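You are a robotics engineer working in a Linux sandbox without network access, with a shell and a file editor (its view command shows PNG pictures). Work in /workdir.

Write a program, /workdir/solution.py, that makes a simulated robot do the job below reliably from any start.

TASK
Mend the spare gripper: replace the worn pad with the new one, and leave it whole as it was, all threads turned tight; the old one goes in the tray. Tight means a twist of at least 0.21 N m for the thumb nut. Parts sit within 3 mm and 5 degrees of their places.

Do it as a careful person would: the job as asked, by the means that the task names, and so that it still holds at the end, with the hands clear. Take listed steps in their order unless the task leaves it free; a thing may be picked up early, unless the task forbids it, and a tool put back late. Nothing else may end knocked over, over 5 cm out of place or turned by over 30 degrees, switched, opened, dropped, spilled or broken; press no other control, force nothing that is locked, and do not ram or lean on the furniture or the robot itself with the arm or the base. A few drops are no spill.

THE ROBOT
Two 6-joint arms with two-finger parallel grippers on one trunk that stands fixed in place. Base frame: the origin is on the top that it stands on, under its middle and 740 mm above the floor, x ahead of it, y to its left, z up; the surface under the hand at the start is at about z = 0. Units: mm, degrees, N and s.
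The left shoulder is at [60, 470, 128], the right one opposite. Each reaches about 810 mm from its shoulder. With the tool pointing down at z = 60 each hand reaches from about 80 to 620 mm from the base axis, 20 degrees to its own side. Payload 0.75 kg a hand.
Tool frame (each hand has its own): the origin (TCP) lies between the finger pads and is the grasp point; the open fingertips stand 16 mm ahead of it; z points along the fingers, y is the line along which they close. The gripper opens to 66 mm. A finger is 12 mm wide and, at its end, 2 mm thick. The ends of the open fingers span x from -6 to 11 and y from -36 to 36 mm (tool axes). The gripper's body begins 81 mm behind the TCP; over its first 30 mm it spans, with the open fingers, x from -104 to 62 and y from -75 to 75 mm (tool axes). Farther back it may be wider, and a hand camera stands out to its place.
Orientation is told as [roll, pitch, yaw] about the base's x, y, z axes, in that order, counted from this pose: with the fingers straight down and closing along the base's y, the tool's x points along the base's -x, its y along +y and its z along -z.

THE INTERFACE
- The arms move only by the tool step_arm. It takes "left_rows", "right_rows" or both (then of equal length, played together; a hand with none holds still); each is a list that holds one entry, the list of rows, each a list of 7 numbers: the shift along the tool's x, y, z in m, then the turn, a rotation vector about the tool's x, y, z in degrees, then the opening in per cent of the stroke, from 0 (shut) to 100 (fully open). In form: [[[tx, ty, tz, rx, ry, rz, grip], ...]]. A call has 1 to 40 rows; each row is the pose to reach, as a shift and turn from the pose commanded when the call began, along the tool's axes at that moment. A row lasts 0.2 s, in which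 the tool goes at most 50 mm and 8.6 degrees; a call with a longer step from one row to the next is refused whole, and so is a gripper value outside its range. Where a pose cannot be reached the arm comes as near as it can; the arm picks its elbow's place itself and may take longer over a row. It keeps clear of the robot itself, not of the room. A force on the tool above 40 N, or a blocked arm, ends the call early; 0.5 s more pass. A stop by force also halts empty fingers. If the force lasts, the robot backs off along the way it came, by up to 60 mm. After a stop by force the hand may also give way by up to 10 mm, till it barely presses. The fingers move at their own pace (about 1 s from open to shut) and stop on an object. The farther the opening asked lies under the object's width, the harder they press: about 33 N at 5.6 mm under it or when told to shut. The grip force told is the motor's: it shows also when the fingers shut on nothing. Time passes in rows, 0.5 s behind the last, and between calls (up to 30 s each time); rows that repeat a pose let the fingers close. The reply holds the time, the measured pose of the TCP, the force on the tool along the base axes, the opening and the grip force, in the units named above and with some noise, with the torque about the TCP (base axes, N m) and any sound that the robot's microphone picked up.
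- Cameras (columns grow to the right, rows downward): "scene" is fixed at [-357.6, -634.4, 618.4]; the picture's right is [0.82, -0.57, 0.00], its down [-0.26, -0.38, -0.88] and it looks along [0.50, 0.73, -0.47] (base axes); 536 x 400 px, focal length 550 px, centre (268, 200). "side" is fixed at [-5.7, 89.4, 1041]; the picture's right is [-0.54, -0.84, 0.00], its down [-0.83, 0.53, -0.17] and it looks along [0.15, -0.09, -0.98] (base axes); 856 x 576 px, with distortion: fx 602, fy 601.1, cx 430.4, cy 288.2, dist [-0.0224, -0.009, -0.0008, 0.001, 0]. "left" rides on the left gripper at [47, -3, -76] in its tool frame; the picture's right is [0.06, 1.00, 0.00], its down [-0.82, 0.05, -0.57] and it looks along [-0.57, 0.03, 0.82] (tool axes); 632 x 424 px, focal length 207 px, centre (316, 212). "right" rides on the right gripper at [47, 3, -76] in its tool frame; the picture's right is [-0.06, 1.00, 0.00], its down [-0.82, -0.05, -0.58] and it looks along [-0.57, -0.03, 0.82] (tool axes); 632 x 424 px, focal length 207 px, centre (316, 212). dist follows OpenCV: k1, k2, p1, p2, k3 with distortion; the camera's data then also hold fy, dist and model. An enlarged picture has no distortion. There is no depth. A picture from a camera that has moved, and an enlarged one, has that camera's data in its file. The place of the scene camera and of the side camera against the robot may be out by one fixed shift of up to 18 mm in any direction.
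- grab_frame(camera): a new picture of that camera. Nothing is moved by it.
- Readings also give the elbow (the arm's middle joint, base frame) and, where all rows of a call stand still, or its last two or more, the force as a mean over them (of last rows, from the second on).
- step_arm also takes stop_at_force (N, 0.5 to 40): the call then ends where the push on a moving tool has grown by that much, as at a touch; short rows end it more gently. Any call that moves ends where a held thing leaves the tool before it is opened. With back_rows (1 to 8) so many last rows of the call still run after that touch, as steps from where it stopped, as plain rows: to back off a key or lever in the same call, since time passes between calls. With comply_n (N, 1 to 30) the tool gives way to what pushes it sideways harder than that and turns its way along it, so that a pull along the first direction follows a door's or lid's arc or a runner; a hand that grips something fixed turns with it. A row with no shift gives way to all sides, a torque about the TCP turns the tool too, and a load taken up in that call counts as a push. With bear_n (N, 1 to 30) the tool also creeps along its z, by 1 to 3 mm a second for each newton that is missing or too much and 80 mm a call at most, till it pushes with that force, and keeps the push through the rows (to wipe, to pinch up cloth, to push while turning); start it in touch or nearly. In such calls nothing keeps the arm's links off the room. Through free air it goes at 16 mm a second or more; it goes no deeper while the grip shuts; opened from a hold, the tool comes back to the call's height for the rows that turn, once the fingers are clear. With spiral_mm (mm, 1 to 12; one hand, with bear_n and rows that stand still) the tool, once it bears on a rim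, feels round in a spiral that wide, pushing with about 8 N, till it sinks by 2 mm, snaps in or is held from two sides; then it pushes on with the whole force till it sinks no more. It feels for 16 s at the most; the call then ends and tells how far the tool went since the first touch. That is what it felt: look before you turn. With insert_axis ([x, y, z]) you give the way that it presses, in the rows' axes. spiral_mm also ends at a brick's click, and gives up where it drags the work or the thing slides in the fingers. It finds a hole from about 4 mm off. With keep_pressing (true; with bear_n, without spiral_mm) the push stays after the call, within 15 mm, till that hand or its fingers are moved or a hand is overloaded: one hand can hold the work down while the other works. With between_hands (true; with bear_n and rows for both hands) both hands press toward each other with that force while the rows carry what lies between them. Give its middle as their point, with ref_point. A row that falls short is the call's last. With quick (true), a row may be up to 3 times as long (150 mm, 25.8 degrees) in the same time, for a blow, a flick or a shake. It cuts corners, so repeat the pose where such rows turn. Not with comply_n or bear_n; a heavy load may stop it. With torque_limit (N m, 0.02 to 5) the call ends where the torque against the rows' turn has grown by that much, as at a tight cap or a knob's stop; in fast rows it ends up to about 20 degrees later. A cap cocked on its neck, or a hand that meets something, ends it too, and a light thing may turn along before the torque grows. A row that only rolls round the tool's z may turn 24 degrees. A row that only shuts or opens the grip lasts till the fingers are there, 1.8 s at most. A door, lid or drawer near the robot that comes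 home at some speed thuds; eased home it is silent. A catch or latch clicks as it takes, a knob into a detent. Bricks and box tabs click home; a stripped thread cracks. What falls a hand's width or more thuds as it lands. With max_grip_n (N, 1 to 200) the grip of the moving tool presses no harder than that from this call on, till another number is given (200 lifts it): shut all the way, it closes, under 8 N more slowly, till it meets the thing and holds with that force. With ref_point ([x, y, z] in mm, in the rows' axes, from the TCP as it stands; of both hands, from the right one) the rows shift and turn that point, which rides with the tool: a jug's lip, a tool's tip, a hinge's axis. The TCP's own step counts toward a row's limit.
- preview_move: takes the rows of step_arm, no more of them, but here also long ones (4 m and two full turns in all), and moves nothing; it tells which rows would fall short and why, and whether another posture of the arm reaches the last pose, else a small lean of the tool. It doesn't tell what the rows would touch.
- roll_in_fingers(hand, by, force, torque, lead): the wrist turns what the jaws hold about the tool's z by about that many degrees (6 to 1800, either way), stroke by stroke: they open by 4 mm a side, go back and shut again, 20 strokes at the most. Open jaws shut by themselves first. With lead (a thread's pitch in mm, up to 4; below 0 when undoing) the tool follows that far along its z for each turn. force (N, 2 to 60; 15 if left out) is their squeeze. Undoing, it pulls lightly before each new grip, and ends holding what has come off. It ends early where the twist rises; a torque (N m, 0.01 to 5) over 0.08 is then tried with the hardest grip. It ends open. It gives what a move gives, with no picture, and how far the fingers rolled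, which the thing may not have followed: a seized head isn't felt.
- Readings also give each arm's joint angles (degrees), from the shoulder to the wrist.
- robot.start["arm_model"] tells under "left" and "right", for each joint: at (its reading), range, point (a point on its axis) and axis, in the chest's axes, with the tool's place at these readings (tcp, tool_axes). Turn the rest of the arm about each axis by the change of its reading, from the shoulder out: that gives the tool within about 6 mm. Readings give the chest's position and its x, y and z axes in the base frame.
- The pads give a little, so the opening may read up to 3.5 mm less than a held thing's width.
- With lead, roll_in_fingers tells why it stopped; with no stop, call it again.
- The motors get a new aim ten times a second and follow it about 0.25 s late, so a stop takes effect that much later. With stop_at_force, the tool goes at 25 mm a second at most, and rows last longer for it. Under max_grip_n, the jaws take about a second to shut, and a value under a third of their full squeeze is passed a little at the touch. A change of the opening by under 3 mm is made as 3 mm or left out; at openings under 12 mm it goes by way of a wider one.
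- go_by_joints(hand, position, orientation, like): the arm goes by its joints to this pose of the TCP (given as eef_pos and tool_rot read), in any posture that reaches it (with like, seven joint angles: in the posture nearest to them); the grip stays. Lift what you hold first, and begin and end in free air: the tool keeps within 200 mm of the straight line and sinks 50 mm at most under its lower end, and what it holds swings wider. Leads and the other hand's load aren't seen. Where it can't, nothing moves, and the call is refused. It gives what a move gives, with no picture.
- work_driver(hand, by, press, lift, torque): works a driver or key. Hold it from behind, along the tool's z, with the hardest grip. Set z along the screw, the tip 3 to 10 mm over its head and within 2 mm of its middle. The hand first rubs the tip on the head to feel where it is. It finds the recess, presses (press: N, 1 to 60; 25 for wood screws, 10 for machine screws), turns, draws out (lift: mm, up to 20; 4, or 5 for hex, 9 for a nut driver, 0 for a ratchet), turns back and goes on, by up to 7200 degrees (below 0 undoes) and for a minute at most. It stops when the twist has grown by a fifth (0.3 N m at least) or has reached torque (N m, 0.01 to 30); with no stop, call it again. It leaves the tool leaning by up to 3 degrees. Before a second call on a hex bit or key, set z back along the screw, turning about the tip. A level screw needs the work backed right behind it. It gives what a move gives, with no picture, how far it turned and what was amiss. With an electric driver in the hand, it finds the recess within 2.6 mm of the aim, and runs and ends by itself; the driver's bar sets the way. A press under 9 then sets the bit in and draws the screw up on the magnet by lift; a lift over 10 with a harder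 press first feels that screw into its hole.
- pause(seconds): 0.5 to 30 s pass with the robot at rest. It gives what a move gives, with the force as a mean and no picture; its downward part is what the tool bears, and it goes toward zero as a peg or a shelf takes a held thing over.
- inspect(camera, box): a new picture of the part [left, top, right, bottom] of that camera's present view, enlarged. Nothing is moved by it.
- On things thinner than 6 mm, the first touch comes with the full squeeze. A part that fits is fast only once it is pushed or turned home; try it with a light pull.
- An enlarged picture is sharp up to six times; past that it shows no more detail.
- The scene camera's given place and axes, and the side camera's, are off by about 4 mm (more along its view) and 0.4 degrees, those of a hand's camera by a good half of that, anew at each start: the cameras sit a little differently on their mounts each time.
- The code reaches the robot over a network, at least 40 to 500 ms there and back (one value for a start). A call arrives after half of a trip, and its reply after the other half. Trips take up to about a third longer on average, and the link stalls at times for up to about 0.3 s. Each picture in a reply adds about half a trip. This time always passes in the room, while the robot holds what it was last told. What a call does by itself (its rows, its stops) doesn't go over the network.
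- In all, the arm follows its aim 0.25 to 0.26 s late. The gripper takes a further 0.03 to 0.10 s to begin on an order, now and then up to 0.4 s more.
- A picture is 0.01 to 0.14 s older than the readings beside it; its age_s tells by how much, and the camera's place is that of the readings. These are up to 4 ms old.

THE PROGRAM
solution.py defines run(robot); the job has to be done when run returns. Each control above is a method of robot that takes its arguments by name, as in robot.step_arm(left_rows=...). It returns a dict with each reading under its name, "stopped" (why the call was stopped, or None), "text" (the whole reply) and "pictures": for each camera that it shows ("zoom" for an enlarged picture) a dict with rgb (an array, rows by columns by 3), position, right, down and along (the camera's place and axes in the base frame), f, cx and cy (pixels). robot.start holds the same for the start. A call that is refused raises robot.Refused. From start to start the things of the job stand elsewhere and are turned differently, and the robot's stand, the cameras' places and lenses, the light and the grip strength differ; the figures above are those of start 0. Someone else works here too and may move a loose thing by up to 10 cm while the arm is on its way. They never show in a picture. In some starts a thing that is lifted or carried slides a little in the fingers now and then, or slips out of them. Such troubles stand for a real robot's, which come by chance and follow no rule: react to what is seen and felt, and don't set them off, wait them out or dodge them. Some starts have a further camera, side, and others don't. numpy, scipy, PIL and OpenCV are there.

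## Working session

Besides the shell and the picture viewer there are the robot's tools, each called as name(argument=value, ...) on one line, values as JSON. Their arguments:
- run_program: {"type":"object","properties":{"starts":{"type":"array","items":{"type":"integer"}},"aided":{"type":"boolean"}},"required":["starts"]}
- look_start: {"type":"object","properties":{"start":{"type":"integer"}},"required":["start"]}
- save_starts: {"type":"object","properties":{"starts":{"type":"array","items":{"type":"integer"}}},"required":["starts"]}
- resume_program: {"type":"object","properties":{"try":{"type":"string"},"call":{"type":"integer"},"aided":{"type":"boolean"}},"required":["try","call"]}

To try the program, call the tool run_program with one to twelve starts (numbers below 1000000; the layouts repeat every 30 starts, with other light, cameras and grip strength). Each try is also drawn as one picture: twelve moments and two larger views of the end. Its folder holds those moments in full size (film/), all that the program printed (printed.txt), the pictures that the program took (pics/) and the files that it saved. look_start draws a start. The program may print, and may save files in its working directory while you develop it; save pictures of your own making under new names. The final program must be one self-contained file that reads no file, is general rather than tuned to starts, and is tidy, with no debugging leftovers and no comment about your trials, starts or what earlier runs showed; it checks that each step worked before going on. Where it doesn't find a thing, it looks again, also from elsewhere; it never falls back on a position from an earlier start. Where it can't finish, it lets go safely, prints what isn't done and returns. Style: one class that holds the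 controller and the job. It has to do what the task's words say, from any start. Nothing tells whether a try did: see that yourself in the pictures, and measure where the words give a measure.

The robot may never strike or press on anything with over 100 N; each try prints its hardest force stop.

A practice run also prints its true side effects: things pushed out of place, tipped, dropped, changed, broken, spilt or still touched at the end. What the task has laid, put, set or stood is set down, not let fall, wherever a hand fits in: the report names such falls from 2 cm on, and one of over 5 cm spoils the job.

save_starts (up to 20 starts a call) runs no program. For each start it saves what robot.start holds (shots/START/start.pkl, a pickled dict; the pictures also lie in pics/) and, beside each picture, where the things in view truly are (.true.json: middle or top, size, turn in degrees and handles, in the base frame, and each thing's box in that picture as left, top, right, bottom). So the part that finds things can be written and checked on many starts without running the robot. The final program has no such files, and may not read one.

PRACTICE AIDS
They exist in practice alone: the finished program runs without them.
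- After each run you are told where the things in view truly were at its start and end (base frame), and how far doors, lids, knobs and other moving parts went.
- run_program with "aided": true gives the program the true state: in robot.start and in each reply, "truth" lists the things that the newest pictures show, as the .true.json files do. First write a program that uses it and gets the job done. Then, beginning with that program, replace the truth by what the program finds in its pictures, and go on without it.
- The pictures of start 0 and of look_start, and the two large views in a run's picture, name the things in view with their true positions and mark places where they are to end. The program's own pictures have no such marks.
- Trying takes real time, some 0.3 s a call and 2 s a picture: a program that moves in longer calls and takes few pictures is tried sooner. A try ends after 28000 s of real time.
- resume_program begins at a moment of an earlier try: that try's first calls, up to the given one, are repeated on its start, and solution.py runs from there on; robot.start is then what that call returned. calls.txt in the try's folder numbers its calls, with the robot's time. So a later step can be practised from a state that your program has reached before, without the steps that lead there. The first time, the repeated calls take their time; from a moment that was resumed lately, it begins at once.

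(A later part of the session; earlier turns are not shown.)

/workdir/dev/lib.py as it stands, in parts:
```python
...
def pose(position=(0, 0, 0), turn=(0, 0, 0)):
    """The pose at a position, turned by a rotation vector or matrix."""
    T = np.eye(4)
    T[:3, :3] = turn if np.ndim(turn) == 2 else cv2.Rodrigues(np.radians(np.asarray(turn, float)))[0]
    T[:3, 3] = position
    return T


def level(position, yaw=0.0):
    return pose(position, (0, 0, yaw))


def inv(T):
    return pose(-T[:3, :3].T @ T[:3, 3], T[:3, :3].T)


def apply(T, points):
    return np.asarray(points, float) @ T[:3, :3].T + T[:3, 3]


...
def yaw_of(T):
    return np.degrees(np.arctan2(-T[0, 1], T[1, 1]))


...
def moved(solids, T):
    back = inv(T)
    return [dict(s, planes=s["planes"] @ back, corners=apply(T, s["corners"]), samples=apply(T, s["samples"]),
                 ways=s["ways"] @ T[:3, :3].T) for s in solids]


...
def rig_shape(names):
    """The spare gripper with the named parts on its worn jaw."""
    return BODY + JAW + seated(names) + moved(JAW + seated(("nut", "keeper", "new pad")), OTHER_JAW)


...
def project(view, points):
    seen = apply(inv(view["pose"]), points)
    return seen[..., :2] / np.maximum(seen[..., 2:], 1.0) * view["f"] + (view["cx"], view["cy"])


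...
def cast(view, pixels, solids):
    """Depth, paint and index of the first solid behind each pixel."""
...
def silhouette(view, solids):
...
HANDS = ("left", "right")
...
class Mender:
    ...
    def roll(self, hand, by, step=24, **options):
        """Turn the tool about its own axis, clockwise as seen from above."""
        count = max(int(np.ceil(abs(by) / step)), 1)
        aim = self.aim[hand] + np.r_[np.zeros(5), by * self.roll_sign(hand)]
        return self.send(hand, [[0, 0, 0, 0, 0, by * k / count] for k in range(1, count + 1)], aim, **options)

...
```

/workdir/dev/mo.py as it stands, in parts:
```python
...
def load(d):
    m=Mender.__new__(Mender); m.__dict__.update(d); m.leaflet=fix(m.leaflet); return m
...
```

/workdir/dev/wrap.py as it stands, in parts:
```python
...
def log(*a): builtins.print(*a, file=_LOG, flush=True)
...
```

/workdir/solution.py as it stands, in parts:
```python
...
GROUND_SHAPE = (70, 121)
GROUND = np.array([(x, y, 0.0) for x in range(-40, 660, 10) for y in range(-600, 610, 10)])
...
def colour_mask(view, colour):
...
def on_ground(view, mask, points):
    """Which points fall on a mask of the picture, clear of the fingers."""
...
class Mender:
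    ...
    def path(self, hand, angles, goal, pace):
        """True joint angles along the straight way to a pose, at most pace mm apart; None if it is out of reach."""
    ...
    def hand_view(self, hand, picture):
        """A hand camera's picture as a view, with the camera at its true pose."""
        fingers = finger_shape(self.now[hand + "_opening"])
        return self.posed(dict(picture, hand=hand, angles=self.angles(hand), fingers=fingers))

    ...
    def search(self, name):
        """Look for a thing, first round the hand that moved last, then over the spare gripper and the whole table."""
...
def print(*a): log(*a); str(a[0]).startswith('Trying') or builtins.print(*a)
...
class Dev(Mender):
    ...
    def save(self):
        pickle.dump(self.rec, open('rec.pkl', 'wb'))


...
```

```bash
cd /workdir; sed -n 1,80p src/c_arm.py; cat build.sh; ls dev | head -50; ls -d runs/*_start* | wc -l; du -sh runs
```

```text
# ---------------------------------------------------------------- the controller and the job

HANDS = ("left", "right")
JOINTS = [0, 1, 3, 4, 5, 6]
FRICTION = np.array([0.3, 0.5, 0.45, 0.1, 0.12, 0.35])    # about how far each joint stops short of its aim
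ZERO_SPREAD = np.array([1.0, 1.5, 1.5, 2.5, 2.5, 2.5])    # about how far each joint's reading is off
ROW_LIMITS = (48, 8.3)                                    # the longest shift and turn in one row
SWEEP = 300                                               # the wrist's turn in one stroke
TIGHT, FIRM = 0.23, 0.3                                   # the nut's least and wanted twist (N m); 0.21 are asked for
STANDOFF = 48                                             # from how far the hand looks before it grips
OUTLOOKS = {hand: [downward((x, side * y, z), side * yaw) for x, y, z, yaw in (
    (220, 340, 330, 0), (300, 180, 340, 0), (150, 190, 350, 0), (230, 130, 320, 0), (60, 260, 350, 0),
    (220, 130, 300, -90), (330, 330, 340, -90))] for hand, side in zip(HANDS, (1, -1))}


class Trouble(Exception):
    """A step did not work."""


class Mender:
    def __init__(self, robot):
        self.robot, self.now = robot, dict(robot.start)
        self.chest = pose(self.now["chest position"], Rotation.from_matrix(self.now["chest axes"]).as_matrix().T)
        self.model = self.now["arm_model"]
        self.zero = {hand: np.zeros(6) for hand in HANDS}
        self.lead = {hand: np.array([-FRICTION, FRICTION]) for hand in HANDS}
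        self.aim = {hand: self.angles(hand) for hand in HANDS}
        self.opening = {hand: STROKE for hand in HANDS}
        self.lens = self.now["pictures"]
        self.mount = {hand: inv(self.reading(hand)) @ camera_pose(self.lens[hand]) for hand in HANDS}
        self.gauged, self.sightings, self.vain, self.visits = set(), [], [], 0
        self.rig, self.main, self.leaflet, self.free = None, None, [], None
        self.on_rig, self.loose, self.held = ["worn pad", "keeper", "nut"], {}, {}
        self.active, self.sure, self.balked, self.rise, self.torque = "right", True, False, 0.0, 0.0

    def call(self, control, **arguments):
        try:
            reply = getattr(self.robot, control)(**arguments)
        except self.robot.Refused as refusal:
            raise Trouble(f"{control} was refused: {refusal}") from refusal
        self.now.update(reply)
        return reply

    # ------------------------------------------------------------ kinematics

    def forward(self, hand, angles):
        """The tool's pose at joint angles, and its shift and turn for a degree of each joint."""
        model, T, hinges = self.model[hand], self.chest, []
        for j, angle in zip(JOINTS, angles):
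            axis, point = np.divide(model["axis"][j], np.linalg.norm(model["axis"][j])), np.array(model["point"][j])
            hinges.append((T[:3, :3] @ axis, apply(T, point)))
            T = T @ twist(np.r_[0, 0, 0, axis * (angle - model["at"][j])], point)
        T = T @ pose(model["tcp"], Rotation.from_matrix(model["tool_axes"]).as_matrix().T)
        axes, points = np.array(hinges).transpose(1, 0, 2)
        return T, np.hstack([np.radians(np.cross(axes, T[:3, 3] - points)), axes]).T

    def solve(self, hand, goal, angles):
        """The joint angles near the given ones that put the tool at a pose, or None."""
        for _ in range(25):
            T, J = self.forward(hand, angles)
            miss = gap(goal, T)
            if np.abs(miss).max() < 2e-3:
                return angles
            step = np.linalg.lstsq(J, miss, rcond=None)[0]
            angles = angles + step / max(1, np.abs(step).max() / 25)
        return None

    def in_range(self, hand, angles, margin=2.0):
        if angles is None:
            return False
        low, high = np.array(self.model[hand]["range"])[JOINTS].T
        read = angles - self.zero[hand]
        return bool(((read > low + margin) & (read < high - margin)).all())

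    def reading(self, hand):
        turn = Rotation.from_euler("xyz", self.now[hand + "_tool_rot"], degrees=True).as_matrix()
        return pose(self.now[hand + "_eef_pos"], turn) @ DOWN

#!/bin/bash
# usage: build.sh dev/test.py
cd /workdir
cat src/a_geom.py src/b_vis.py src/[c-y]_*.py > dev/lib.py
if [ -n "$1" ]; then cat dev/lib.py dev/wrap.py "$@" > solution.py; else cat dev/lib.py src/z_run.py > solution.py; fi
python -m py_compile solution.py && wc -l solution.py
ba.py
base0.py
chaos.py
e1.py
e2.py
e3.py
e4.py
ed.py
ev.sh
fin.py
final_v1.py
final_v2.py
full.py
g1.py
g2.py
g3.py
g4.py
g5.py
g6.py
g7.py
h1.py
lay.py
lib.py
m1.py
m2.py
m3.py
m4.py
m5.py
m6.py
m7.py
m8.py
m9.py
meas.py
mk.py
mo.py
n1.py
n2.py
n3.py
p1.py
p2.py
p3.py
p4.py
plot.py
pre.py
rc.py
rec.py
slips.py
src_v1
src_v2
src_v3
182
25G	runs
```

```bash
cd /workdir; cat src/a_geom.py | sed -n 120,260p
```

```text
    return np.c_[np.cos(angles), np.sin(angles), 0 * angles]


def cylinder(x, y, radius, zs, paint, traced=True):
    rims = [radius * circle(48 if radius > 6 else 16) + (x, y, z) for z in zs]
    edges = [(rim[i - 1], rim[i]) for rim in rims for i in range(len(rim))]
    sides = [[(x + hair, y + hair, z) for z in zs] for hair in (-0.01, 0.01)]
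    return hull(np.vstack(rims), paint, *([edges + sides, [0] * len(edges) + [radius] * 2] if traced else []))


def moved(solids, T):
    back = inv(T)
    return [dict(s, planes=s["planes"] @ back, corners=apply(T, s["corners"]), samples=apply(T, s["samples"]),
                 ways=s["ways"] @ T[:3, :3].T) for s in solids]


def points_on(solids):
    return np.vstack([points for s in solids for points in (s["corners"], s["samples"][::4])])


def above(solids, z):
    """The corners of what stands of upright solids above a height."""
    return [dict(corners=np.maximum(s["corners"], (-np.inf, -np.inf, z))) for s in solids
            if s["corners"][:, 2].max() > z]


def pad_shape(paint):
    """A pad with its T-shaped tenon towards -y."""
    return [box((-20, 20), (-10, 10), (0, 52), paint, 2.0), box((-7, 7), (-16, -10), (0, 24), paint),
            box((-13, 13), (-23, -16), (0, 24.5), paint, 0.5)]


# A part's origin is on its underside. "seat" is its place in the spare gripper's frame, whose origin is on the table
# under the stud of the worn jaw, with y towards the other jaw. "entry" above the seat, its "nose" meets the jaw.
# It is gripped at "grip" with the tool at one of "yaws" and the fingertips "bite" beyond that (tool axes).
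# "rests" are the turns in which it can lie on the table; "area" bounds its silhouette (mm^2).
# A large thing's rough place is "doubt" times less sure than that of a small one.
# Turned by "twin" about its middle it has the same outline, and only its "holes" (y, radius) tell the two apart.
PAD = {"size": (40, 20, 52), "middle": (0, -2, 25), "area": (450, 3800),
       "seat": (0, 50, 62), "entry": 26, "nose": (0, -19, 0), "grip": (0, 0, 37), "bite": (0, 0, 5),
       "yaws": (90, -90, 0, 180),
       "rests": [(0, 0, 0), (-90, 0, 0), (90, 0, 0), (115, 0, 0), (0, 90, 0), (0, -90, 0), (180, 0, 0)]}
PARTS = {
    "worn pad": dict(PAD, shape=pad_shape("brown"), colour="brown"),
    "new pad": dict(PAD, shape=pad_shape("orange"), colour="orange"),
    "keeper": {"shape": [box((-18, 18), (-26, 38), (0, 10), "blue")], "colour": "blue",
               "size": (36, 64, 10), "middle": (0, 6, 5), "area": (400, 3500),
               "seat": (0, 0, 88), "entry": 20, "nose": (0, 0, 0), "grip": (0, 6, 5), "bite": (0, 0, 1.5),
               "yaws": (90, -90), "rests": [(0, 0, 0)], "holes": [(0, 4.5), (-17, 3.5)], "twin": (0, 0, 180)},
    "nut": {"shape": [cylinder(0, 0, 14.7, (6.6, 17.5), "brass"), cylinder(0, 0, 8.8, (0, 6.6), "brass")],
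            "colour": "brass", "size": (30, 30, 17.5), "middle": (0, 0, 12), "area": (300, 1300),
            "seat": (0, 0, 98), "entry": 10, "nose": (0, 0, 0), "grip": (0, 0, 12), "bite": (2.8, 0, 4),
            "yaws": range(-180, 180, 30), "rests": [(0, 0, 0), (43, 0, 0), (90, 0, 0), (180, 0, 0)],
            "holes": [(0, 4.8)], "twin": (180, 0, 0)},
    "tray": {"shape": [box((-65, 65), (-55, 55), (0, 30), "red", 2.0)], "colour": "red",
             "middle": (0, 0, 15), "area": (4000, 24000), "rests": [(0, 0, 0)], "doubt": 3},
}
TRAY_WALLS = [box((-65, 65), (-55, 55), (0, 4), "red"),
              *(box(xs, ys, (0, 30), "red") for side in (-1, 1) for xs, ys in (
                  ((-65, 65), (side * 51, side * 55)), ((side * 61, side * 65), (-55, 55))))]
SPAN = 196
OTHER_JAW = level((0, SPAN, 0), 180)
JAW = [box((-20, 20), (-26, 26.3), (56, 88), "steel", 0.5),
       box((-17.5, 17.5), (26, 60), (56, 62), "steel", traced=False),
       *(box((side * inner, side * 20), ys, (62, 88), "steel") for side in (-1, 1)
         for inner, ys in ((13.3, (26.3, 35)), (7.3, (35, 40)))),
       cylinder(0, 0, 3.9, (88, 108), "steel", False), cylinder(0, -17, 3, (88, 95), "steel", False)]
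BODY = [box((-50, 50), (-52, SPAN + 52), (0, 9), "black"), box((-35.5, 35.5), (-30, SPAN + 30), (9, 56), "dark", 3.0),
        box((22, 33.5), (-28, SPAN + 28), (56, 58), "steel"), box((-22, -33.5), (-28, SPAN + 28), (56, 58), "steel")]
TABLE = [box((-1500, 1500), (-1500, 1500), (-20, 0), "table", traced=False)]
LOW_THINGS = box((-1500, 1500), (-1500, 1500), (-20, 45), "unknown", traced=False)
ROBOT = ([cylinder(0, 0, 52, (0, 65), "steel", False), cylinder(0, 0, 38, (0, 130), "unknown", False),
          cylinder(-5, 0, 28, (0, 400), "unknown", False)]
         + [cylinder(60, y, r, (0, z), "unknown", False) for y in (-470, 470) for r, z in ((112, 30), (80, 170))])
BEHIND_MAST = hull(np.vstack([ROBOT[2]["corners"] - (back, 0, 0) for back in (0, 900)]), "unknown")
LEAFLET = [hull([(x, y, z) for y in (-212, 212) for x, z in ((0, 0), (134, 266), (195, 0))], "unknown")]

PITCH, THREAD = 1.25, 8.0         # the nut's rise for a turn, and in all
JAW_MIDDLE = np.array([0, 30, 90.0])
GROUND_SHAPE = (70, 121)
GROUND = np.array([(x, y, 0.0) for x in range(-40, 660, 10) for y in range(-600, 610, 10)])

STROKE = 66.0
TIP = np.array([3.1, 0, 16])      # the middle of the fingertips' edge in the tool frame


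def seated(names):
    return [s for name in names for s in moved(PARTS[name]["shape"], pose(PARTS[name]["seat"]))]


def rig_shape(names):
    """The spare gripper with the named parts on its worn jaw."""
    return BODY + JAW + seated(names) + moved(JAW + seated(("nut", "keeper", "new pad")), OTHER_JAW)


def resting(name, turn, spot=(0, 0, 0), yaw=0.0):
    """The pose of a part that lies on a spot in one of its rests."""
    part, T = PARTS[name], level((0, 0, 0), yaw) @ pose(turn=turn)
    lowest = min(apply(T, s["corners"])[:, 2].min() for s in part["shape"])
    return pose(np.subtract(spot, (*apply(T, part["middle"])[:2], lowest))) @ T


def overturn(name, turn):
    """How far a part has to be turned to stand upright; a pad on its tenon has to go the long way round."""
    return round(360 - tilt_of(turn) if "pad" in name and turn[2, 1] > 0.5 else tilt_of(turn))


def tumbled(name, place):
    """Poses of a part with its middle at a place, turned every way that looks different."""
    tilts = np.arange(0, 91 if name == "keeper" else 181, 22.5)
    spins = [1 if name == "nut" else max(round(16 * np.sin(np.radians(tilt))), 1) for tilt in tilts]
    return [level(place, yaw) @ pose(turn=(0, tilt, 0)) @ level((0, 0, 0), 360 * k / count)
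            @ pose(np.negative(PARTS[name]["middle"]))
            for tilt, count in zip(tilts, spins) for k in range(count)
            for yaw in np.arange(0, 1 if name == "nut" and tilt % 180 == 0 else 360, 22.5)]


def middle_of(name, T):
    return apply(T, PARTS[name]["middle"])


def grasp(name, yaw=90, tilt=0):
    """A tool pose for gripping a part, in the part's frame."""
    return level(PARTS[name]["grip"], yaw) @ pose(turn=(0, 180 + tilt, 0)) @ pose(PARTS[name]["bite"] - TIP)


def finger_gap(name, hold):
    """How wide a part is between the fingers in a grasp."""
    return PARTS[name]["size"][np.abs(hold[:3, 1]).argmax()]


def finger_shape(opening):
    """What the fingers hide from their camera, in the tool frame."""
    blade = [(10, -0.5, 17), (-3, -0.5, 17), (10, 2.8, 17), (-3, 2.8, 17), (21, 3.5, -25), (21, 22, -25),
             (-33, 7, -54), (-33, 35, -54), (20, 7, -54), (20, 35, -54)]
    knuckle = [(x, y, z) for x in (-27, 30) for y in (7.5, 34) for z in (-47, -70)]
    return [hull((np.array(points) + (0, opening / 2, 0)) * (1, side, 1), "finger")
            for side in (-1, 1) for points in (blade, knuckle)]


def fingertip_shape(opening):
```

```bash
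cd /workdir; cat > dev/sv.py <<'E'
"""rebuild the survey views of a run"""
import sys, pickle, json, glob, re, os
sys.path.insert(0,'/workdir')
import numpy as np
from PIL import Image
from solution import *
np.set_printoptions(precision=1, suppress=True, linewidth=200)
def survey(d):
    f = glob.glob(d + '/cp_s02_*.pkl')
    if not f or not os.path.exists(d + '/rec.pkl'): return None
    n = int(re.search(r'_(\d+)\.pkl', f[0]).group(1))
    m = Mender.__new__(Mender); m.__dict__.update(pickle.load(open(f[0], 'rb')))
    if m.rig is None or m.free is None: return None
    rec = pickle.load(open(d + '/rec.pkl', 'rb'))
    views, truth = [], {}
    for k, (c, a, r) in enumerate(rec, 1):
        for t in r.get('truth', []): truth.setdefault(t['name'], t)
        if k > n: continue
        m.now.update(r)
        if c == 'grab_frame':
            h = a['camera']; p = d + '/pics/%03d_%s' % (k + 1, h)
            if not os.path.exists(p + '.png'): return None
            pic = json.load(open(p + '.json')); pic['rgb'] = np.array(Image.open(p + '.png').convert('RGB'))
            views.append(m.hand_view(h, pic))
    return m, views, truth
E
cat > /tmp/t7.py <<'E'
import sys; sys.path.insert(0,'/workdir/dev')
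from sv import *
m, views, truth = survey('runs/047_start138')
print(truth)
ims=[]
for v in views:
    w = on_ground(v, colour_mask(v,'white'), GROUND).reshape(GROUND_SHAPE)
    seen = on_ground(v, np.ones(v['rgb'].shape[:2],bool), GROUND).reshape(GROUND_SHAPE)
    tab = on_ground(v, colour_mask(v,'table'), GROUND).reshape(GROUND_SHAPE)
    im = np.zeros(GROUND_SHAPE+(3,),np.uint8); im[seen]=(60,60,60); im[tab]=(150,120,60); im[w]=255
    ims.append(np.hstack([cv2.resize(im[::-1,::-1],(726,424),interpolation=cv2.INTER_NEAREST), v['rgb']]))
Image.fromarray(np.vstack(ims)).resize((905,283*len(ims))).save('/tmp/a.png')
E
python /tmp/t7.py
```

```text
Traceback (most recent call last):
  File "/tmp/t7.py", line 3, in <module>
    m, views, truth = survey('runs/047_start138')
    ^^^^^^^^^^^^^^^
TypeError: cannot unpack non-iterable NoneType object
```

View /tmp/a.png

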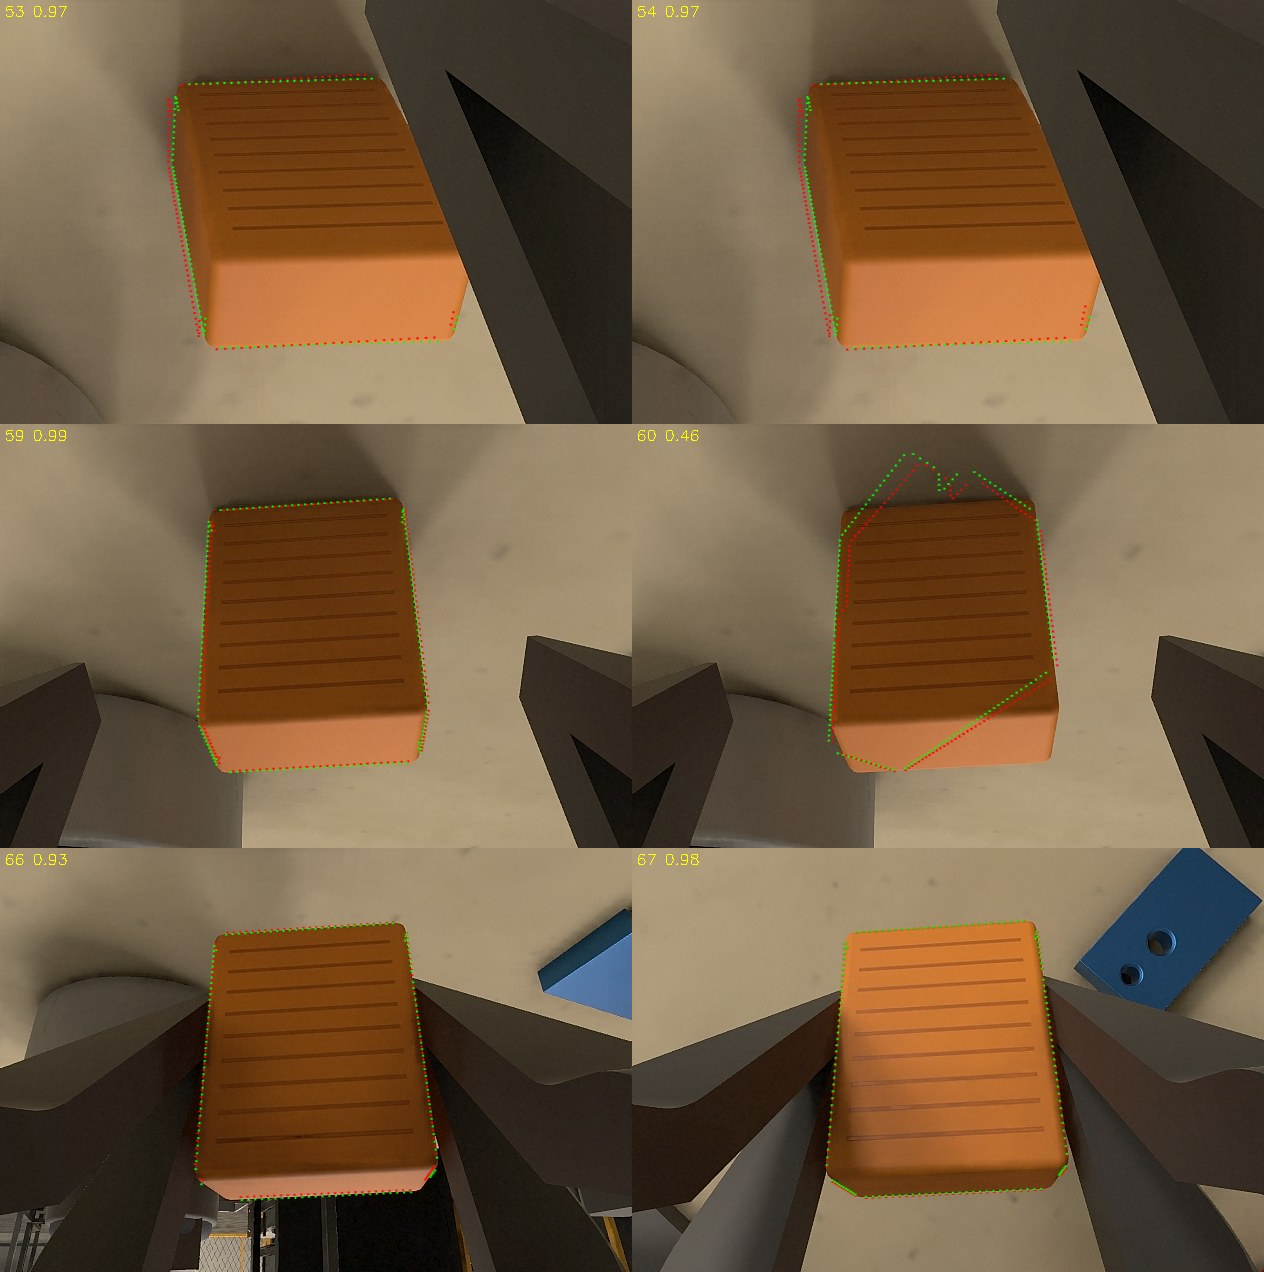

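```bash
cd /workdir; python - <<'E'
s=open('dev/sv.py').read()
s=s.replace("""            h = a['camera']; p = d + '/pics/%03d_%s' % (k + 1, h)
            if not os.path.exists(p + '.png'): return None
""","""            h = a['camera']
            if len(views) >= len(files): return None
            p = files[len(views)][:-4]
            if not p.endswith(h): return None
""").replace("    views, truth = [], {}\n","    views, truth = [], {}\n    files = [p for p in sorted(glob.glob(d + '/pics/*.png')) if '/000_' not in p and 'zoom' not in p]\n")
open('dev/sv.py','w').write(s)
E
python /tmp/t7.py
```

```text
{'finger pad': {'name': 'finger pad', 'centre': [320.0, 124.0, 88.0], 'size': [33.0, 40.0, 52.0], 'yaw': 90.0, 'tilt': 0, 'foot_top_z': [62.0, 114.0]}, 'pad keeper': {'name': 'pad keeper', 'centre': [320.0, 162.0, 93.0], 'size': [64.0, 36.0, 10.0], 'yaw': 90.0, 'tilt': 0, 'foot_top_z': [88.0, 98.0]}, 'new pad': {'name': 'new pad', 'centre': [417.0, 67.0, 26.0], 'size': [33.0, 40.0, 52.0], 'yaw': 180.0, 'tilt': 0, 'foot_top_z': [0.0, 52.0]}, 'thumb nut': {'name': 'thumb nut', 'centre': [320.0, 168.0, 107.0], 'size': [30.0, 30.0, 18.0], 'yaw': -90.0, 'tilt': 0, 'foot_top_z': [98.0, 116.0]}, 'worn pad': {'name': 'worn pad', 'centre': [320.0, 16.0, 88.0], 'size': [33.0, 40.0, 52.0], 'yaw': -90.0, 'tilt': 0, 'foot_top_z': [62.0, 114.0]}, 'scrap tray': {'name': 'scrap tray', 'top': [278.0, -216.0, 4.0], 'size': [124.0, 104.0], 'yaw': -126.0}, 'tray': {'name': 'tray', 'centre': [278.0, -216.0, 15.0], 'size': [130.0, 110.0, 30.0], 'yaw': -126.0, 'tilt': 0, 'foot_top_z': [0.0, 30.0]}, 'leaflet': {'name': 'leaflet', 'centre': [637.0, 96.0, 133.0], 'size': [420.0, 193.0, 265.0], 'yaw': -86.0, 'tilt': 0, 'foot_top_z': [0.0, 265.0]}}
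```

View /tmp/a.png

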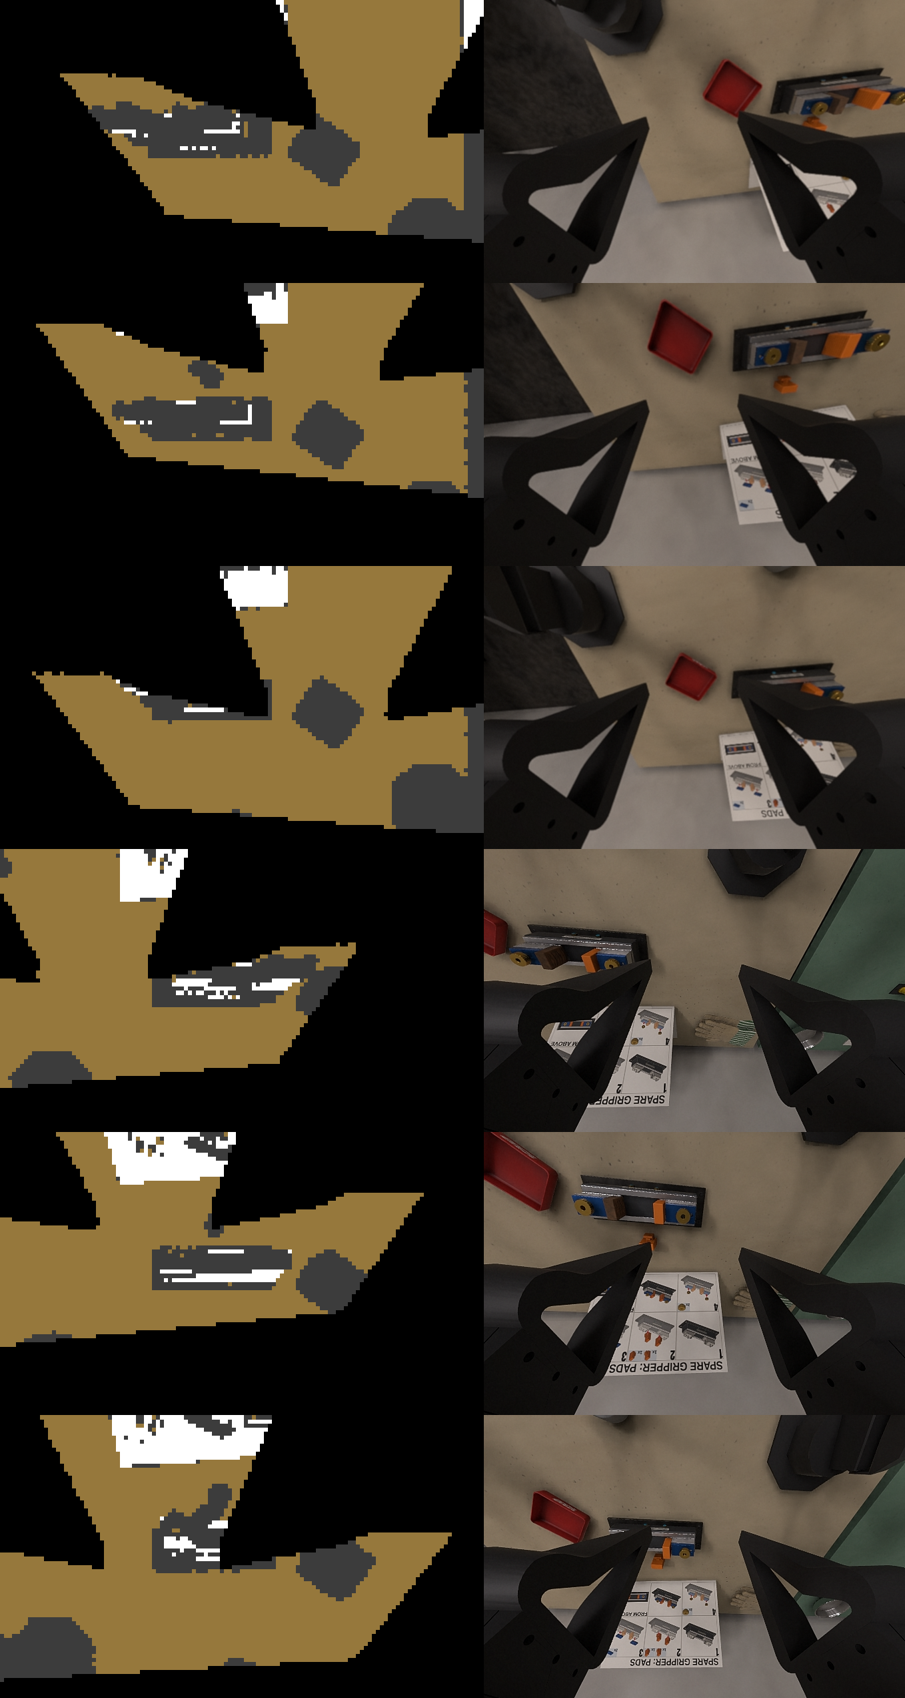

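```bash
cd /workdir; cat > /tmp/t8.py <<'E'
import sys; sys.path.insert(0,'/workdir/dev')
from sv import *
out={}
for d in sorted(glob.glob('runs/*_start*')):
    try: s = survey(d)
    except Exception as e: print(d, 'ERR', repr(e)[:80]); continue
    if s is None: print(d,'none'); continue
    m, views, truth = s
    rig = moved(rig_shape(["worn pad","keeper","nut"]), m.rig)
    out[d]=dict(rig=m.rig, truth=truth.get('leaflet'), pad=truth.get('new pad'),
      white=np.array([on_ground(v, colour_mask(v,'white'), GROUND) for v in views]),
      white2=np.array([on_ground(v, colour_mask(v,'white') & ~silhouette(v, rig), GROUND) for v in views]),
      table=np.array([on_ground(v, colour_mask(v,'table'), GROUND) for v in views]))
pickle.dump(out, open('/tmp/leaf.pkl','wb')); print(len(out))
E
time python /tmp/t8.py 2>&1 | awk '{print $2,$3,$4}' | sort | uniq -c
```

```text
      1   
     58 none  
real	0m52.024s
user	0m44.211s
sys	0m3.792s
```

```bash
cd /workdir; cat > /tmp/t9.py <<'E'
import sys; sys.path.insert(0,'/workdir/dev')
from sv import *
D=pickle.load(open('/tmp/leaf.pkl','rb'))
def old(d, key='white', veto=False):
    white = d[key].any(axis=0)
    white &= (GROUND[:, 0] > d['rig'][0, 3] + 55) & (GROUND[:, 0] < 620)
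    if veto: white &= ~d['table'].any(axis=0)
    white = white.reshape(GROUND_SHAPE).astype(np.uint8)
    white = cv2.morphologyEx(white, cv2.MORPH_OPEN, np.ones((2, 2), np.uint8))
    points, best = GROUND[white.ravel() > 0], (12, None)
    for yaw in range(-40, 41, 2) if len(points) else ():
        ahead, aside = apply(level((0, 0, 0), -yaw), points).T[:2]
        foot = np.sort(ahead)[min(3, len(ahead) - 1)]
        edge = aside[ahead < foot + 20]
        edge = max((edge[(edge >= end) & (edge < end + 430)] for end in edge), key=len)
        board = level((0, 0, 0), yaw) @ pose((foot - 8, (edge.min() + edge.max()) / 2, 0))
        best = max(best, (len(edge), board), key=lambda found: found[0])
    return best[1]
def new(d, key='white2'):
    white, bare = d[key].any(axis=0), d['table'].any(axis=0)
    white = white & ~bare
    best = (0, None)
    bare = bare & ~d[key].any(axis=0)
    for yaw in range(-30, 31, 2):
        pts = apply(level((0, 0, 0), -yaw), GROUND)
        grid = np.histogram2d(*pts[:, :2].T, bins=(np.arange(300, 700, 5), np.arange(-600, 601, 10)), weights=1.0*white - bare)[0]
        inside = cv2.boxFilter(grid, -1, (42, 8), anchor=(21, 0), normalize=False, borderType=cv2.BORDER_CONSTANT)
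        front = cv2.boxFilter(grid, -1, (42, 8), anchor=(21, 7), normalize=False, borderType=cv2.BORDER_CONSTANT)
        score = inside - np.roll(np.minimum(front, 1e9), 1, axis=0) * 0.5
        i, j = np.unravel_index(score.argmax(), score.shape)
        best = max(best, (score.max(), level((0,0,0), yaw) @ pose((300 + 5*i - 8, -600 + 10*j, 0))), key=lambda f: f[0])
    return best[1]
def err(d, B):
    if B is None: return np.array([np.nan]*3)
    t = d['truth']; T = level((*t['centre'][:2], 0), t['yaw'] + 90) @ pose((-96.5, 0, 0))
    R = inv(T) @ B
    return np.array([R[0,3], R[1,3], yaw_of(R)])
E={}
for name, f in dict(old=old, rigless=lambda d: old(d,'white2'), veto=lambda d: old(d,'white2',True), new=new).items():
    E[name]=np.array([err(d,f(d)) for k,d in D.items() if d['truth']])
    print(name, len(E[name]), 'nan', np.isnan(E[name][:,0]).sum(), 'min', np.nanmin(E[name],0), 'max', np.nanmax(E[name],0), 'mean', np.nanmean(E[name],0), 'sd', np.nanstd(E[name],0))
keys=[k for k,d in D.items() if d['truth']]
for i,k in enumerate(keys):
    if any(not (np.abs(E[n][i])<(25,60,6)).all() for n in E): print(k, D[k]['truth']['centre'], D[k]['truth']['yaw'], *[E[n][i] for n in E])
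T=np.array([[*d['truth']['centre'][:2], d['truth']['yaw'], d['rig'][0,3]] for d in D.values() if d['truth']]); print(T.min(0),T.max(0))
E
python /tmp/t9.py
```

```text
old 124 nan 0 min [-182.7  -14.7  -52. ] max [102.4 313.2   6. ] mean [ 5.4 35.1 -3.8] sd [25.1 72.3 11.4]
rigless 124 nan 0 min [-182.7  -14.7  -52. ] max [102.4 313.2   6. ] mean [ 6.7 32.2 -2.9] sd [23.4 70.1  9.9]
veto 124 nan 0 min [-192.7   -1.5  -21. ] max [ 80.6 378.1   6. ] mean [ 5.1 23.6 -1.4] sd [19.6 49.7  4.5]
new 124 nan 0 min [ -18.  -378.9   -1. ] max [383.7 453.1  10. ] mean [ 6.9 -6.5  0.3] sd [64.  71.5  1.9]
runs/017_start18 [637.0, 96.0, 133.0] -86.0 [-48.9 152.1 -38. ] [ 1.8 29.  -0. ] [ 6.  19.3 -0. ] [-3.6 18.7 -0. ]
runs/018_start18 [637.0, 96.0, 133.0] -86.0 [-44.8 164.1 -40. ] [ 2.5 29.  -0. ] [ 3.9 19.3 -0. ] [-5.4  7.6  2. ]
runs/018_start6 [400.0, 33.0, 133.0] -100.0 [ 2.4 14.1 -2. ] [ 2.4 14.1 -2. ] [5.6 9.5 0. ] [ 383.7 -378.9   10. ]
runs/019_start14 [464.0, 77.0, 133.0] -82.0 [-1.3 90.7 -4. ] [-1.3 90.7 -4. ] [ 0.8 50.6 -4. ] [-6.7 -1.7 -0. ]
runs/019_start15 [572.0, 40.0, 133.0] -79.0 [ 64.7 262.  -51. ] [ 64.7 262.  -51. ] [  8.9 184.4 -21. ] [-6.7  1.7 -1. ]
runs/019_start20 [565.0, 114.0, 133.0] -78.0 [102.4 293.1 -52. ] [102.4 293.1 -52. ] [  3.5 126.5  -8. ] [-2.9 -4.   0. ]
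runs/025_start14 [464.0, 77.0, 133.0] -82.0 [ 79.8 308.2 -44. ] [ 79.8 308.2 -44. ] [-0.6 40.7 -4. ] [-6.7 -1.7 -0. ]
runs/025_start15 [572.0, 40.0, 133.0] -79.0 [  6.3 184.4 -19. ] [  6.3 184.4 -19. ] [  6.3 184.4 -19. ] [-6.7  1.7 -1. ]
runs/026_start36 [400.0, 33.0, 133.0] -100.0 [-2.4 14.3 -2. ] [-2.4 14.3 -2. ] [ 6.4 11.2 -2. ] [ 383.7 -378.9   10. ]
runs/040_start104 [464.0, 77.0, 133.0] -82.0 [ 76.7 306.  -42. ] [ 76.7 306.  -42. ] [ 0.1 50.6 -4. ] [-6.7 -1.7 -0. ]
runs/040_start105 [572.0, 40.0, 133.0] -79.0 [  3.7 167.6 -15. ] [  3.7 167.6 -15. ] [  2.4 162.8 -15. ] [-6.7  1.7 -1. ]
runs/040_start107 [501.0, 7.0, 133.0] -89.0 [ 5.1 90.6 -3. ] [ 5.1 90.6 -3. ] [ 4.2 60.6 -3. ] [-2.4 -1.2  1. ]
runs/040_start110 [565.0, 114.0, 133.0] -78.0 [  8.9 185.8 -18. ] [  8.9 185.8 -18. ] [  2.9 162.6 -20. ] [-7.9 -4.   0. ]
runs/045_start126 [400.0, 33.0, 133.0] -100.0 [-0.3 14.2 -2. ] [-0.3 14.2 -2. ] [ 5.6 10.4  0. ] [ 383.7 -378.9   10. ]
runs/045_start128 [451.0, -54.0, 133.0] -93.0 [  6.9 -10.    1. ] [  6.9 -10.    1. ] [ 80.6  48.9 -15. ] [259.  453.1   3. ]
runs/045_start134 [464.0, 77.0, 133.0] -82.0 [ 85.9 313.2 -46. ] [ 85.9 313.2 -46. ] [-1.3 40.7 -4. ] [-6.7 -1.7 -0. ]
runs/045_start135 [572.0, 40.0, 133.0] -79.0 [ 16.6 200.3 -29. ] [ 16.6 200.3 -29. ] [  8.9 184.4 -21. ] [-6.7  1.7 -1. ]
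runs/047_start137 [501.0, 7.0, 133.0] -89.0 [ 5.3 95.5 -3. ] [ 5.3 95.5 -3. ] [ 4.4 70.4 -3. ] [-2.4 -1.2  1. ]
runs/047_start138 [637.0, 96.0, 133.0] -86.0 [-62.3 125.  -40. ] [-1.2 15.3 -2. ] [-1.2 15.3 -2. ] [-3.6  8.7 -0. ]
runs/047_start140 [565.0, 114.0, 133.0] -78.0 [  9.1 190.1 -16. ] [  9.1 190.1 -16. ] [  6.3 171.9 -20. ] [-7.9 -4.   0. ]
runs/047_start144 [564.0, 56.0, 133.0] -98.0 [-182.7  283.7    6. ] [-182.7  283.7    6. ] [-192.7  378.1    6. ] [-18.   -7.7   6. ]
[ 400.  -207.  -105.   163.2] [637.  114.  -72.  327.8]
```

```bash
cd /workdir; cat > /tmp/t10.py <<'E'
import sys; sys.path.insert(0,'/workdir/dev')
from sv import *
D=pickle.load(open('/tmp/leaf.pkl','rb'))
ims=[]
for k in sys.argv[1:]:
    d=D['runs/'+k]
    w=d['white2'].any(0).reshape(GROUND_SHAPE); t=d['table'].any(0).reshape(GROUND_SHAPE)
    im=np.zeros(GROUND_SHAPE+(3,),np.uint8); im[t]=(150,120,60); im[w]=255; im[w&t]=(255,0,255)
    im=cv2.resize(im,(605,350),interpolation=cv2.INTER_NEAREST)
    tr=d['truth']; T = level((*tr['centre'][:2], 0), tr['yaw'] + 90) @ pose((-96.5, 0, 0))
    P=apply(T,np.array([(0,-210,0),(0,210,0)]))
    cv2.line(im,*[(int((p[1]+605)/2),int((p[0]+45)/2)) for p in P],(0,255,0),1)
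    cv2.putText(im,k,(5,15),0,0.5,(255,255,0))
    ims.append(im)
Image.fromarray(np.vstack([np.hstack(ims[i:i+2]) for i in range(0,len(ims),2)])).save('/tmp/a.png')
seen={}
for k,d in D.items():
    if d['truth']:
        n=int(k.split('start')[1])%30
        mid=apply(d['rig'],(0,98,0))
        seen[n]=(d['truth']['centre'][0]-mid[0], d['truth']['centre'][1]-mid[1], d['truth']['yaw']+90)
print(np.array([[n,*v] for n,v in sorted(seen.items())]).T.round())
E
python /tmp/t10.py 045_start126 045_start128 047_start144 045_start135 045_start134 047_start140
```

```text
[[   0.    1.    2.    3.    4.    5.    6.    7.    8.    9.   10.   11.   12.   13.   14.   15.   16.   17.   18.   19.   20.   21.   22.   23.   24.   25.   26.   27.   28.   29.]
 [ 245.  283.  197.  202.  262.  202.  228.  220.  274.  212.  226.  267.  218.  244.  245.  303.  297.  228.  320.  314.  296.  193.  242.  273.  291.  283.  291.  272.  182.  273.]
 [   7.  -31.  -98.  -81.  -65. -106.   11.  -29.  -70.  -80.  -26.  -56. -132.  -88.    9.  -32.  -55.  -63.   22.  -89.   46.  -37.  -66.  -30.   41.  -50.  -50.  -69. -129.  -61.]
 [  -1.   -5.   -1.   -3.    3.   -3.  -10.    2.   -3.    9.   -2.   11.    4.   -3.    8.   11.   -4.    1.    4.    6.   12.    4.   12.  -15.   -8.    3.    7.   18.    1.   -3.]]
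```

View /tmp/a.png

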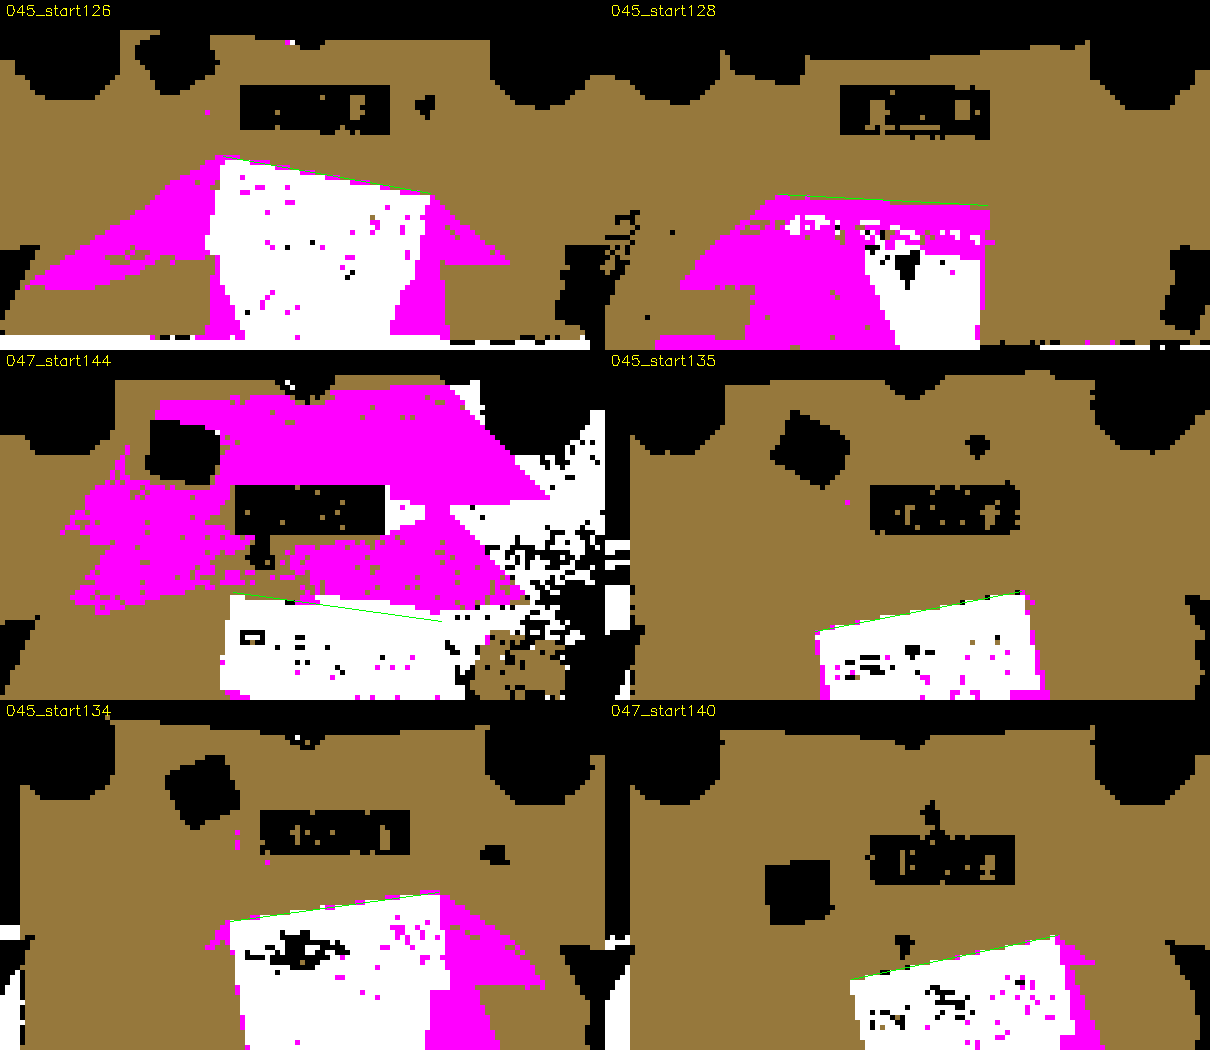

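```bash
cd /workdir; cat > /tmp/t11.py <<'E'
import sys; sys.path.insert(0,'/workdir/dev')
from sv import *
rows={}
near = GROUND[(GROUND[:,0]>70)&(GROUND[:,0]<400)&(np.abs(GROUND[:,1])<350)]
for d in sorted(glob.glob('runs/*_start*')):
    s = survey(d)
    if s is None: continue
    m, views, truth = s
    n=int(d.split('start')[1])
    for h in HANDS:
        vals=[]
        for v in views:
            if v['hand']!=h: continue
            px=np.floor(project(v,near)).astype(int)
            ok=on_ground(v,np.ones(v['rgb'].shape[:2],bool),near)
            tone = np.log(cv2.GaussianBlur(v["rgb"].astype(np.float32), (0, 0), 0.8) + 10)
            t=tone[px[ok,1],px[ok,0]]
            vals.append(np.median(np.c_[t[:,0]-t[:,1],t[:,1]-t[:,2],t.mean(1)],axis=0))
        rows[n,h]=np.array(vals)
pickle.dump(rows,open('/tmp/cast.pkl','wb'))
M=np.array([v.mean(0) for v in rows.values()]); S=np.array([np.ptp(v,axis=0) for v in rows.values()])
np.set_printoptions(precision=3)
print(len(M),'pct',np.percentile(M,[0,1,5,50,95,99,100],axis=0),'spread',np.percentile(S,[50,95,100],axis=0))
for k,v in rows.items():
    w,y,b=v.mean(0)
    if y<0.125 or y>0.29 or abs(w-0.11)>0.08 or b<4.4: print(k,v.round(3).tolist())
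E
python /tmp/t11.py
```

```text
206 pct [[0.004 0.079 4.411]
 [0.017 0.103 4.464]
 [0.049 0.12  4.491]
 [0.106 0.183 4.64 ]
 [0.161 0.238 4.844]
 [0.176 0.269 4.911]
 [0.193 0.295 4.961]] spread [[0.002 0.003 0.136]
 [0.005 0.007 0.259]
 [0.008 0.01  0.346]]
(27, 'right') [[0.004000000189989805, 0.10999999940395355, 4.706999778747559], [0.004000000189989805, 0.1120000034570694, 4.605000019073486], [0.004999999888241291, 0.11100000143051147, 4.815000057220459]]
(61, 'right') [[0.15399999916553497, 0.29499998688697815, 4.395999908447266], [0.1509999930858612, 0.29499998688697815, 4.4079999923706055], [0.15199999511241913, 0.29499998688697815, 4.664999961853027]]
(62, 'left') [[0.07800000160932541, 0.10899999737739563, 4.585999965667725], [0.07800000160932541, 0.10899999737739563, 4.570000171661377], [0.08100000023841858, 0.10999999940395355, 4.539999961853027]]
(62, 'right') [[0.050999999046325684, 0.10400000214576721, 4.520999908447266], [0.04800000041723251, 0.10199999809265137, 4.65500020980835], [0.050999999046325684, 0.10300000011920929, 4.618000030517578]]
(100, 'right') [[0.0689999982714653, 0.10599999874830246, 4.543000221252441], [0.06800000369548798, 0.10599999874830246, 4.620999813079834], [0.07100000232458115, 0.10700000077486038, 4.495999813079834]]
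(110, 'right') [[0.04899999871850014, 0.10599999874830246, 4.603000164031982], [0.04899999871850014, 0.10199999809265137, 4.510000228881836], [0.04800000041723251, 0.10599999874830246, 4.690000057220459], [0.04800000041723251, 0.10499999672174454, 4.558000087738037]]
(118, 'left') [[0.01600000075995922, 0.11299999803304672, 4.544000148773193], [0.017000000923871994, 0.11400000005960464, 4.565999984741211], [0.017999999225139618, 0.11699999868869781, 4.614999771118164]]
(119, 'left') [[0.017000000923871994, 0.09700000286102295, 4.665999889373779], [0.019999999552965164, 0.09700000286102295, 4.684000015258789], [0.020999999716877937, 0.09700000286102295, 4.783999919891357]]
(121, 'right') [[0.024000000208616257, 0.125, 4.684000015258789], [0.02199999988079071, 0.125, 4.675000190734863], [0.02199999988079071, 0.12600000202655792, 4.89300012588501]]
(128, 'left') [[0.1899999976158142, 0.26499998569488525, 4.742000102996826], [0.19200000166893005, 0.26499998569488525, 4.706999778747559], [0.19099999964237213, 0.2630000114440918, 4.8420000076293945]]
(128, 'right') [[0.19200000166893005, 0.2680000066757202, 4.6570000648498535], [0.19200000166893005, 0.2709999978542328, 4.666999816894531], [0.1940000057220459, 0.26899999380111694, 4.64900016784668]]
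(144, 'left') [[0.041999999433755875, 0.07699999958276749, 4.9070000648498535], [0.04399999976158142, 0.08100000023841858, 4.827000141143799], [0.04500000178813934, 0.07900000363588333, 4.880000114440918]]
(144, 'right') [[0.06499999761581421, 0.10899999737739563, 4.743000030517578], [0.06300000101327896, 0.10999999940395355, 4.785999774932861], [0.06400000303983688, 0.10899999737739563, 4.932000160217285]]
(147, 'left') [[0.05900000035762787, 0.11699999868869781, 4.519999980926514], [0.05900000035762787, 0.11900000274181366, 4.645999908447266], [0.05999999865889549, 0.11699999868869781, 4.664999961853027]]
(147, 'right') [[0.008999999612569809, 0.10700000077486038, 4.550000190734863], [0.00800000037997961, 0.1080000028014183, 4.546999931335449], [0.008999999612569809, 0.1080000028014183, 4.677999973297119]]
```

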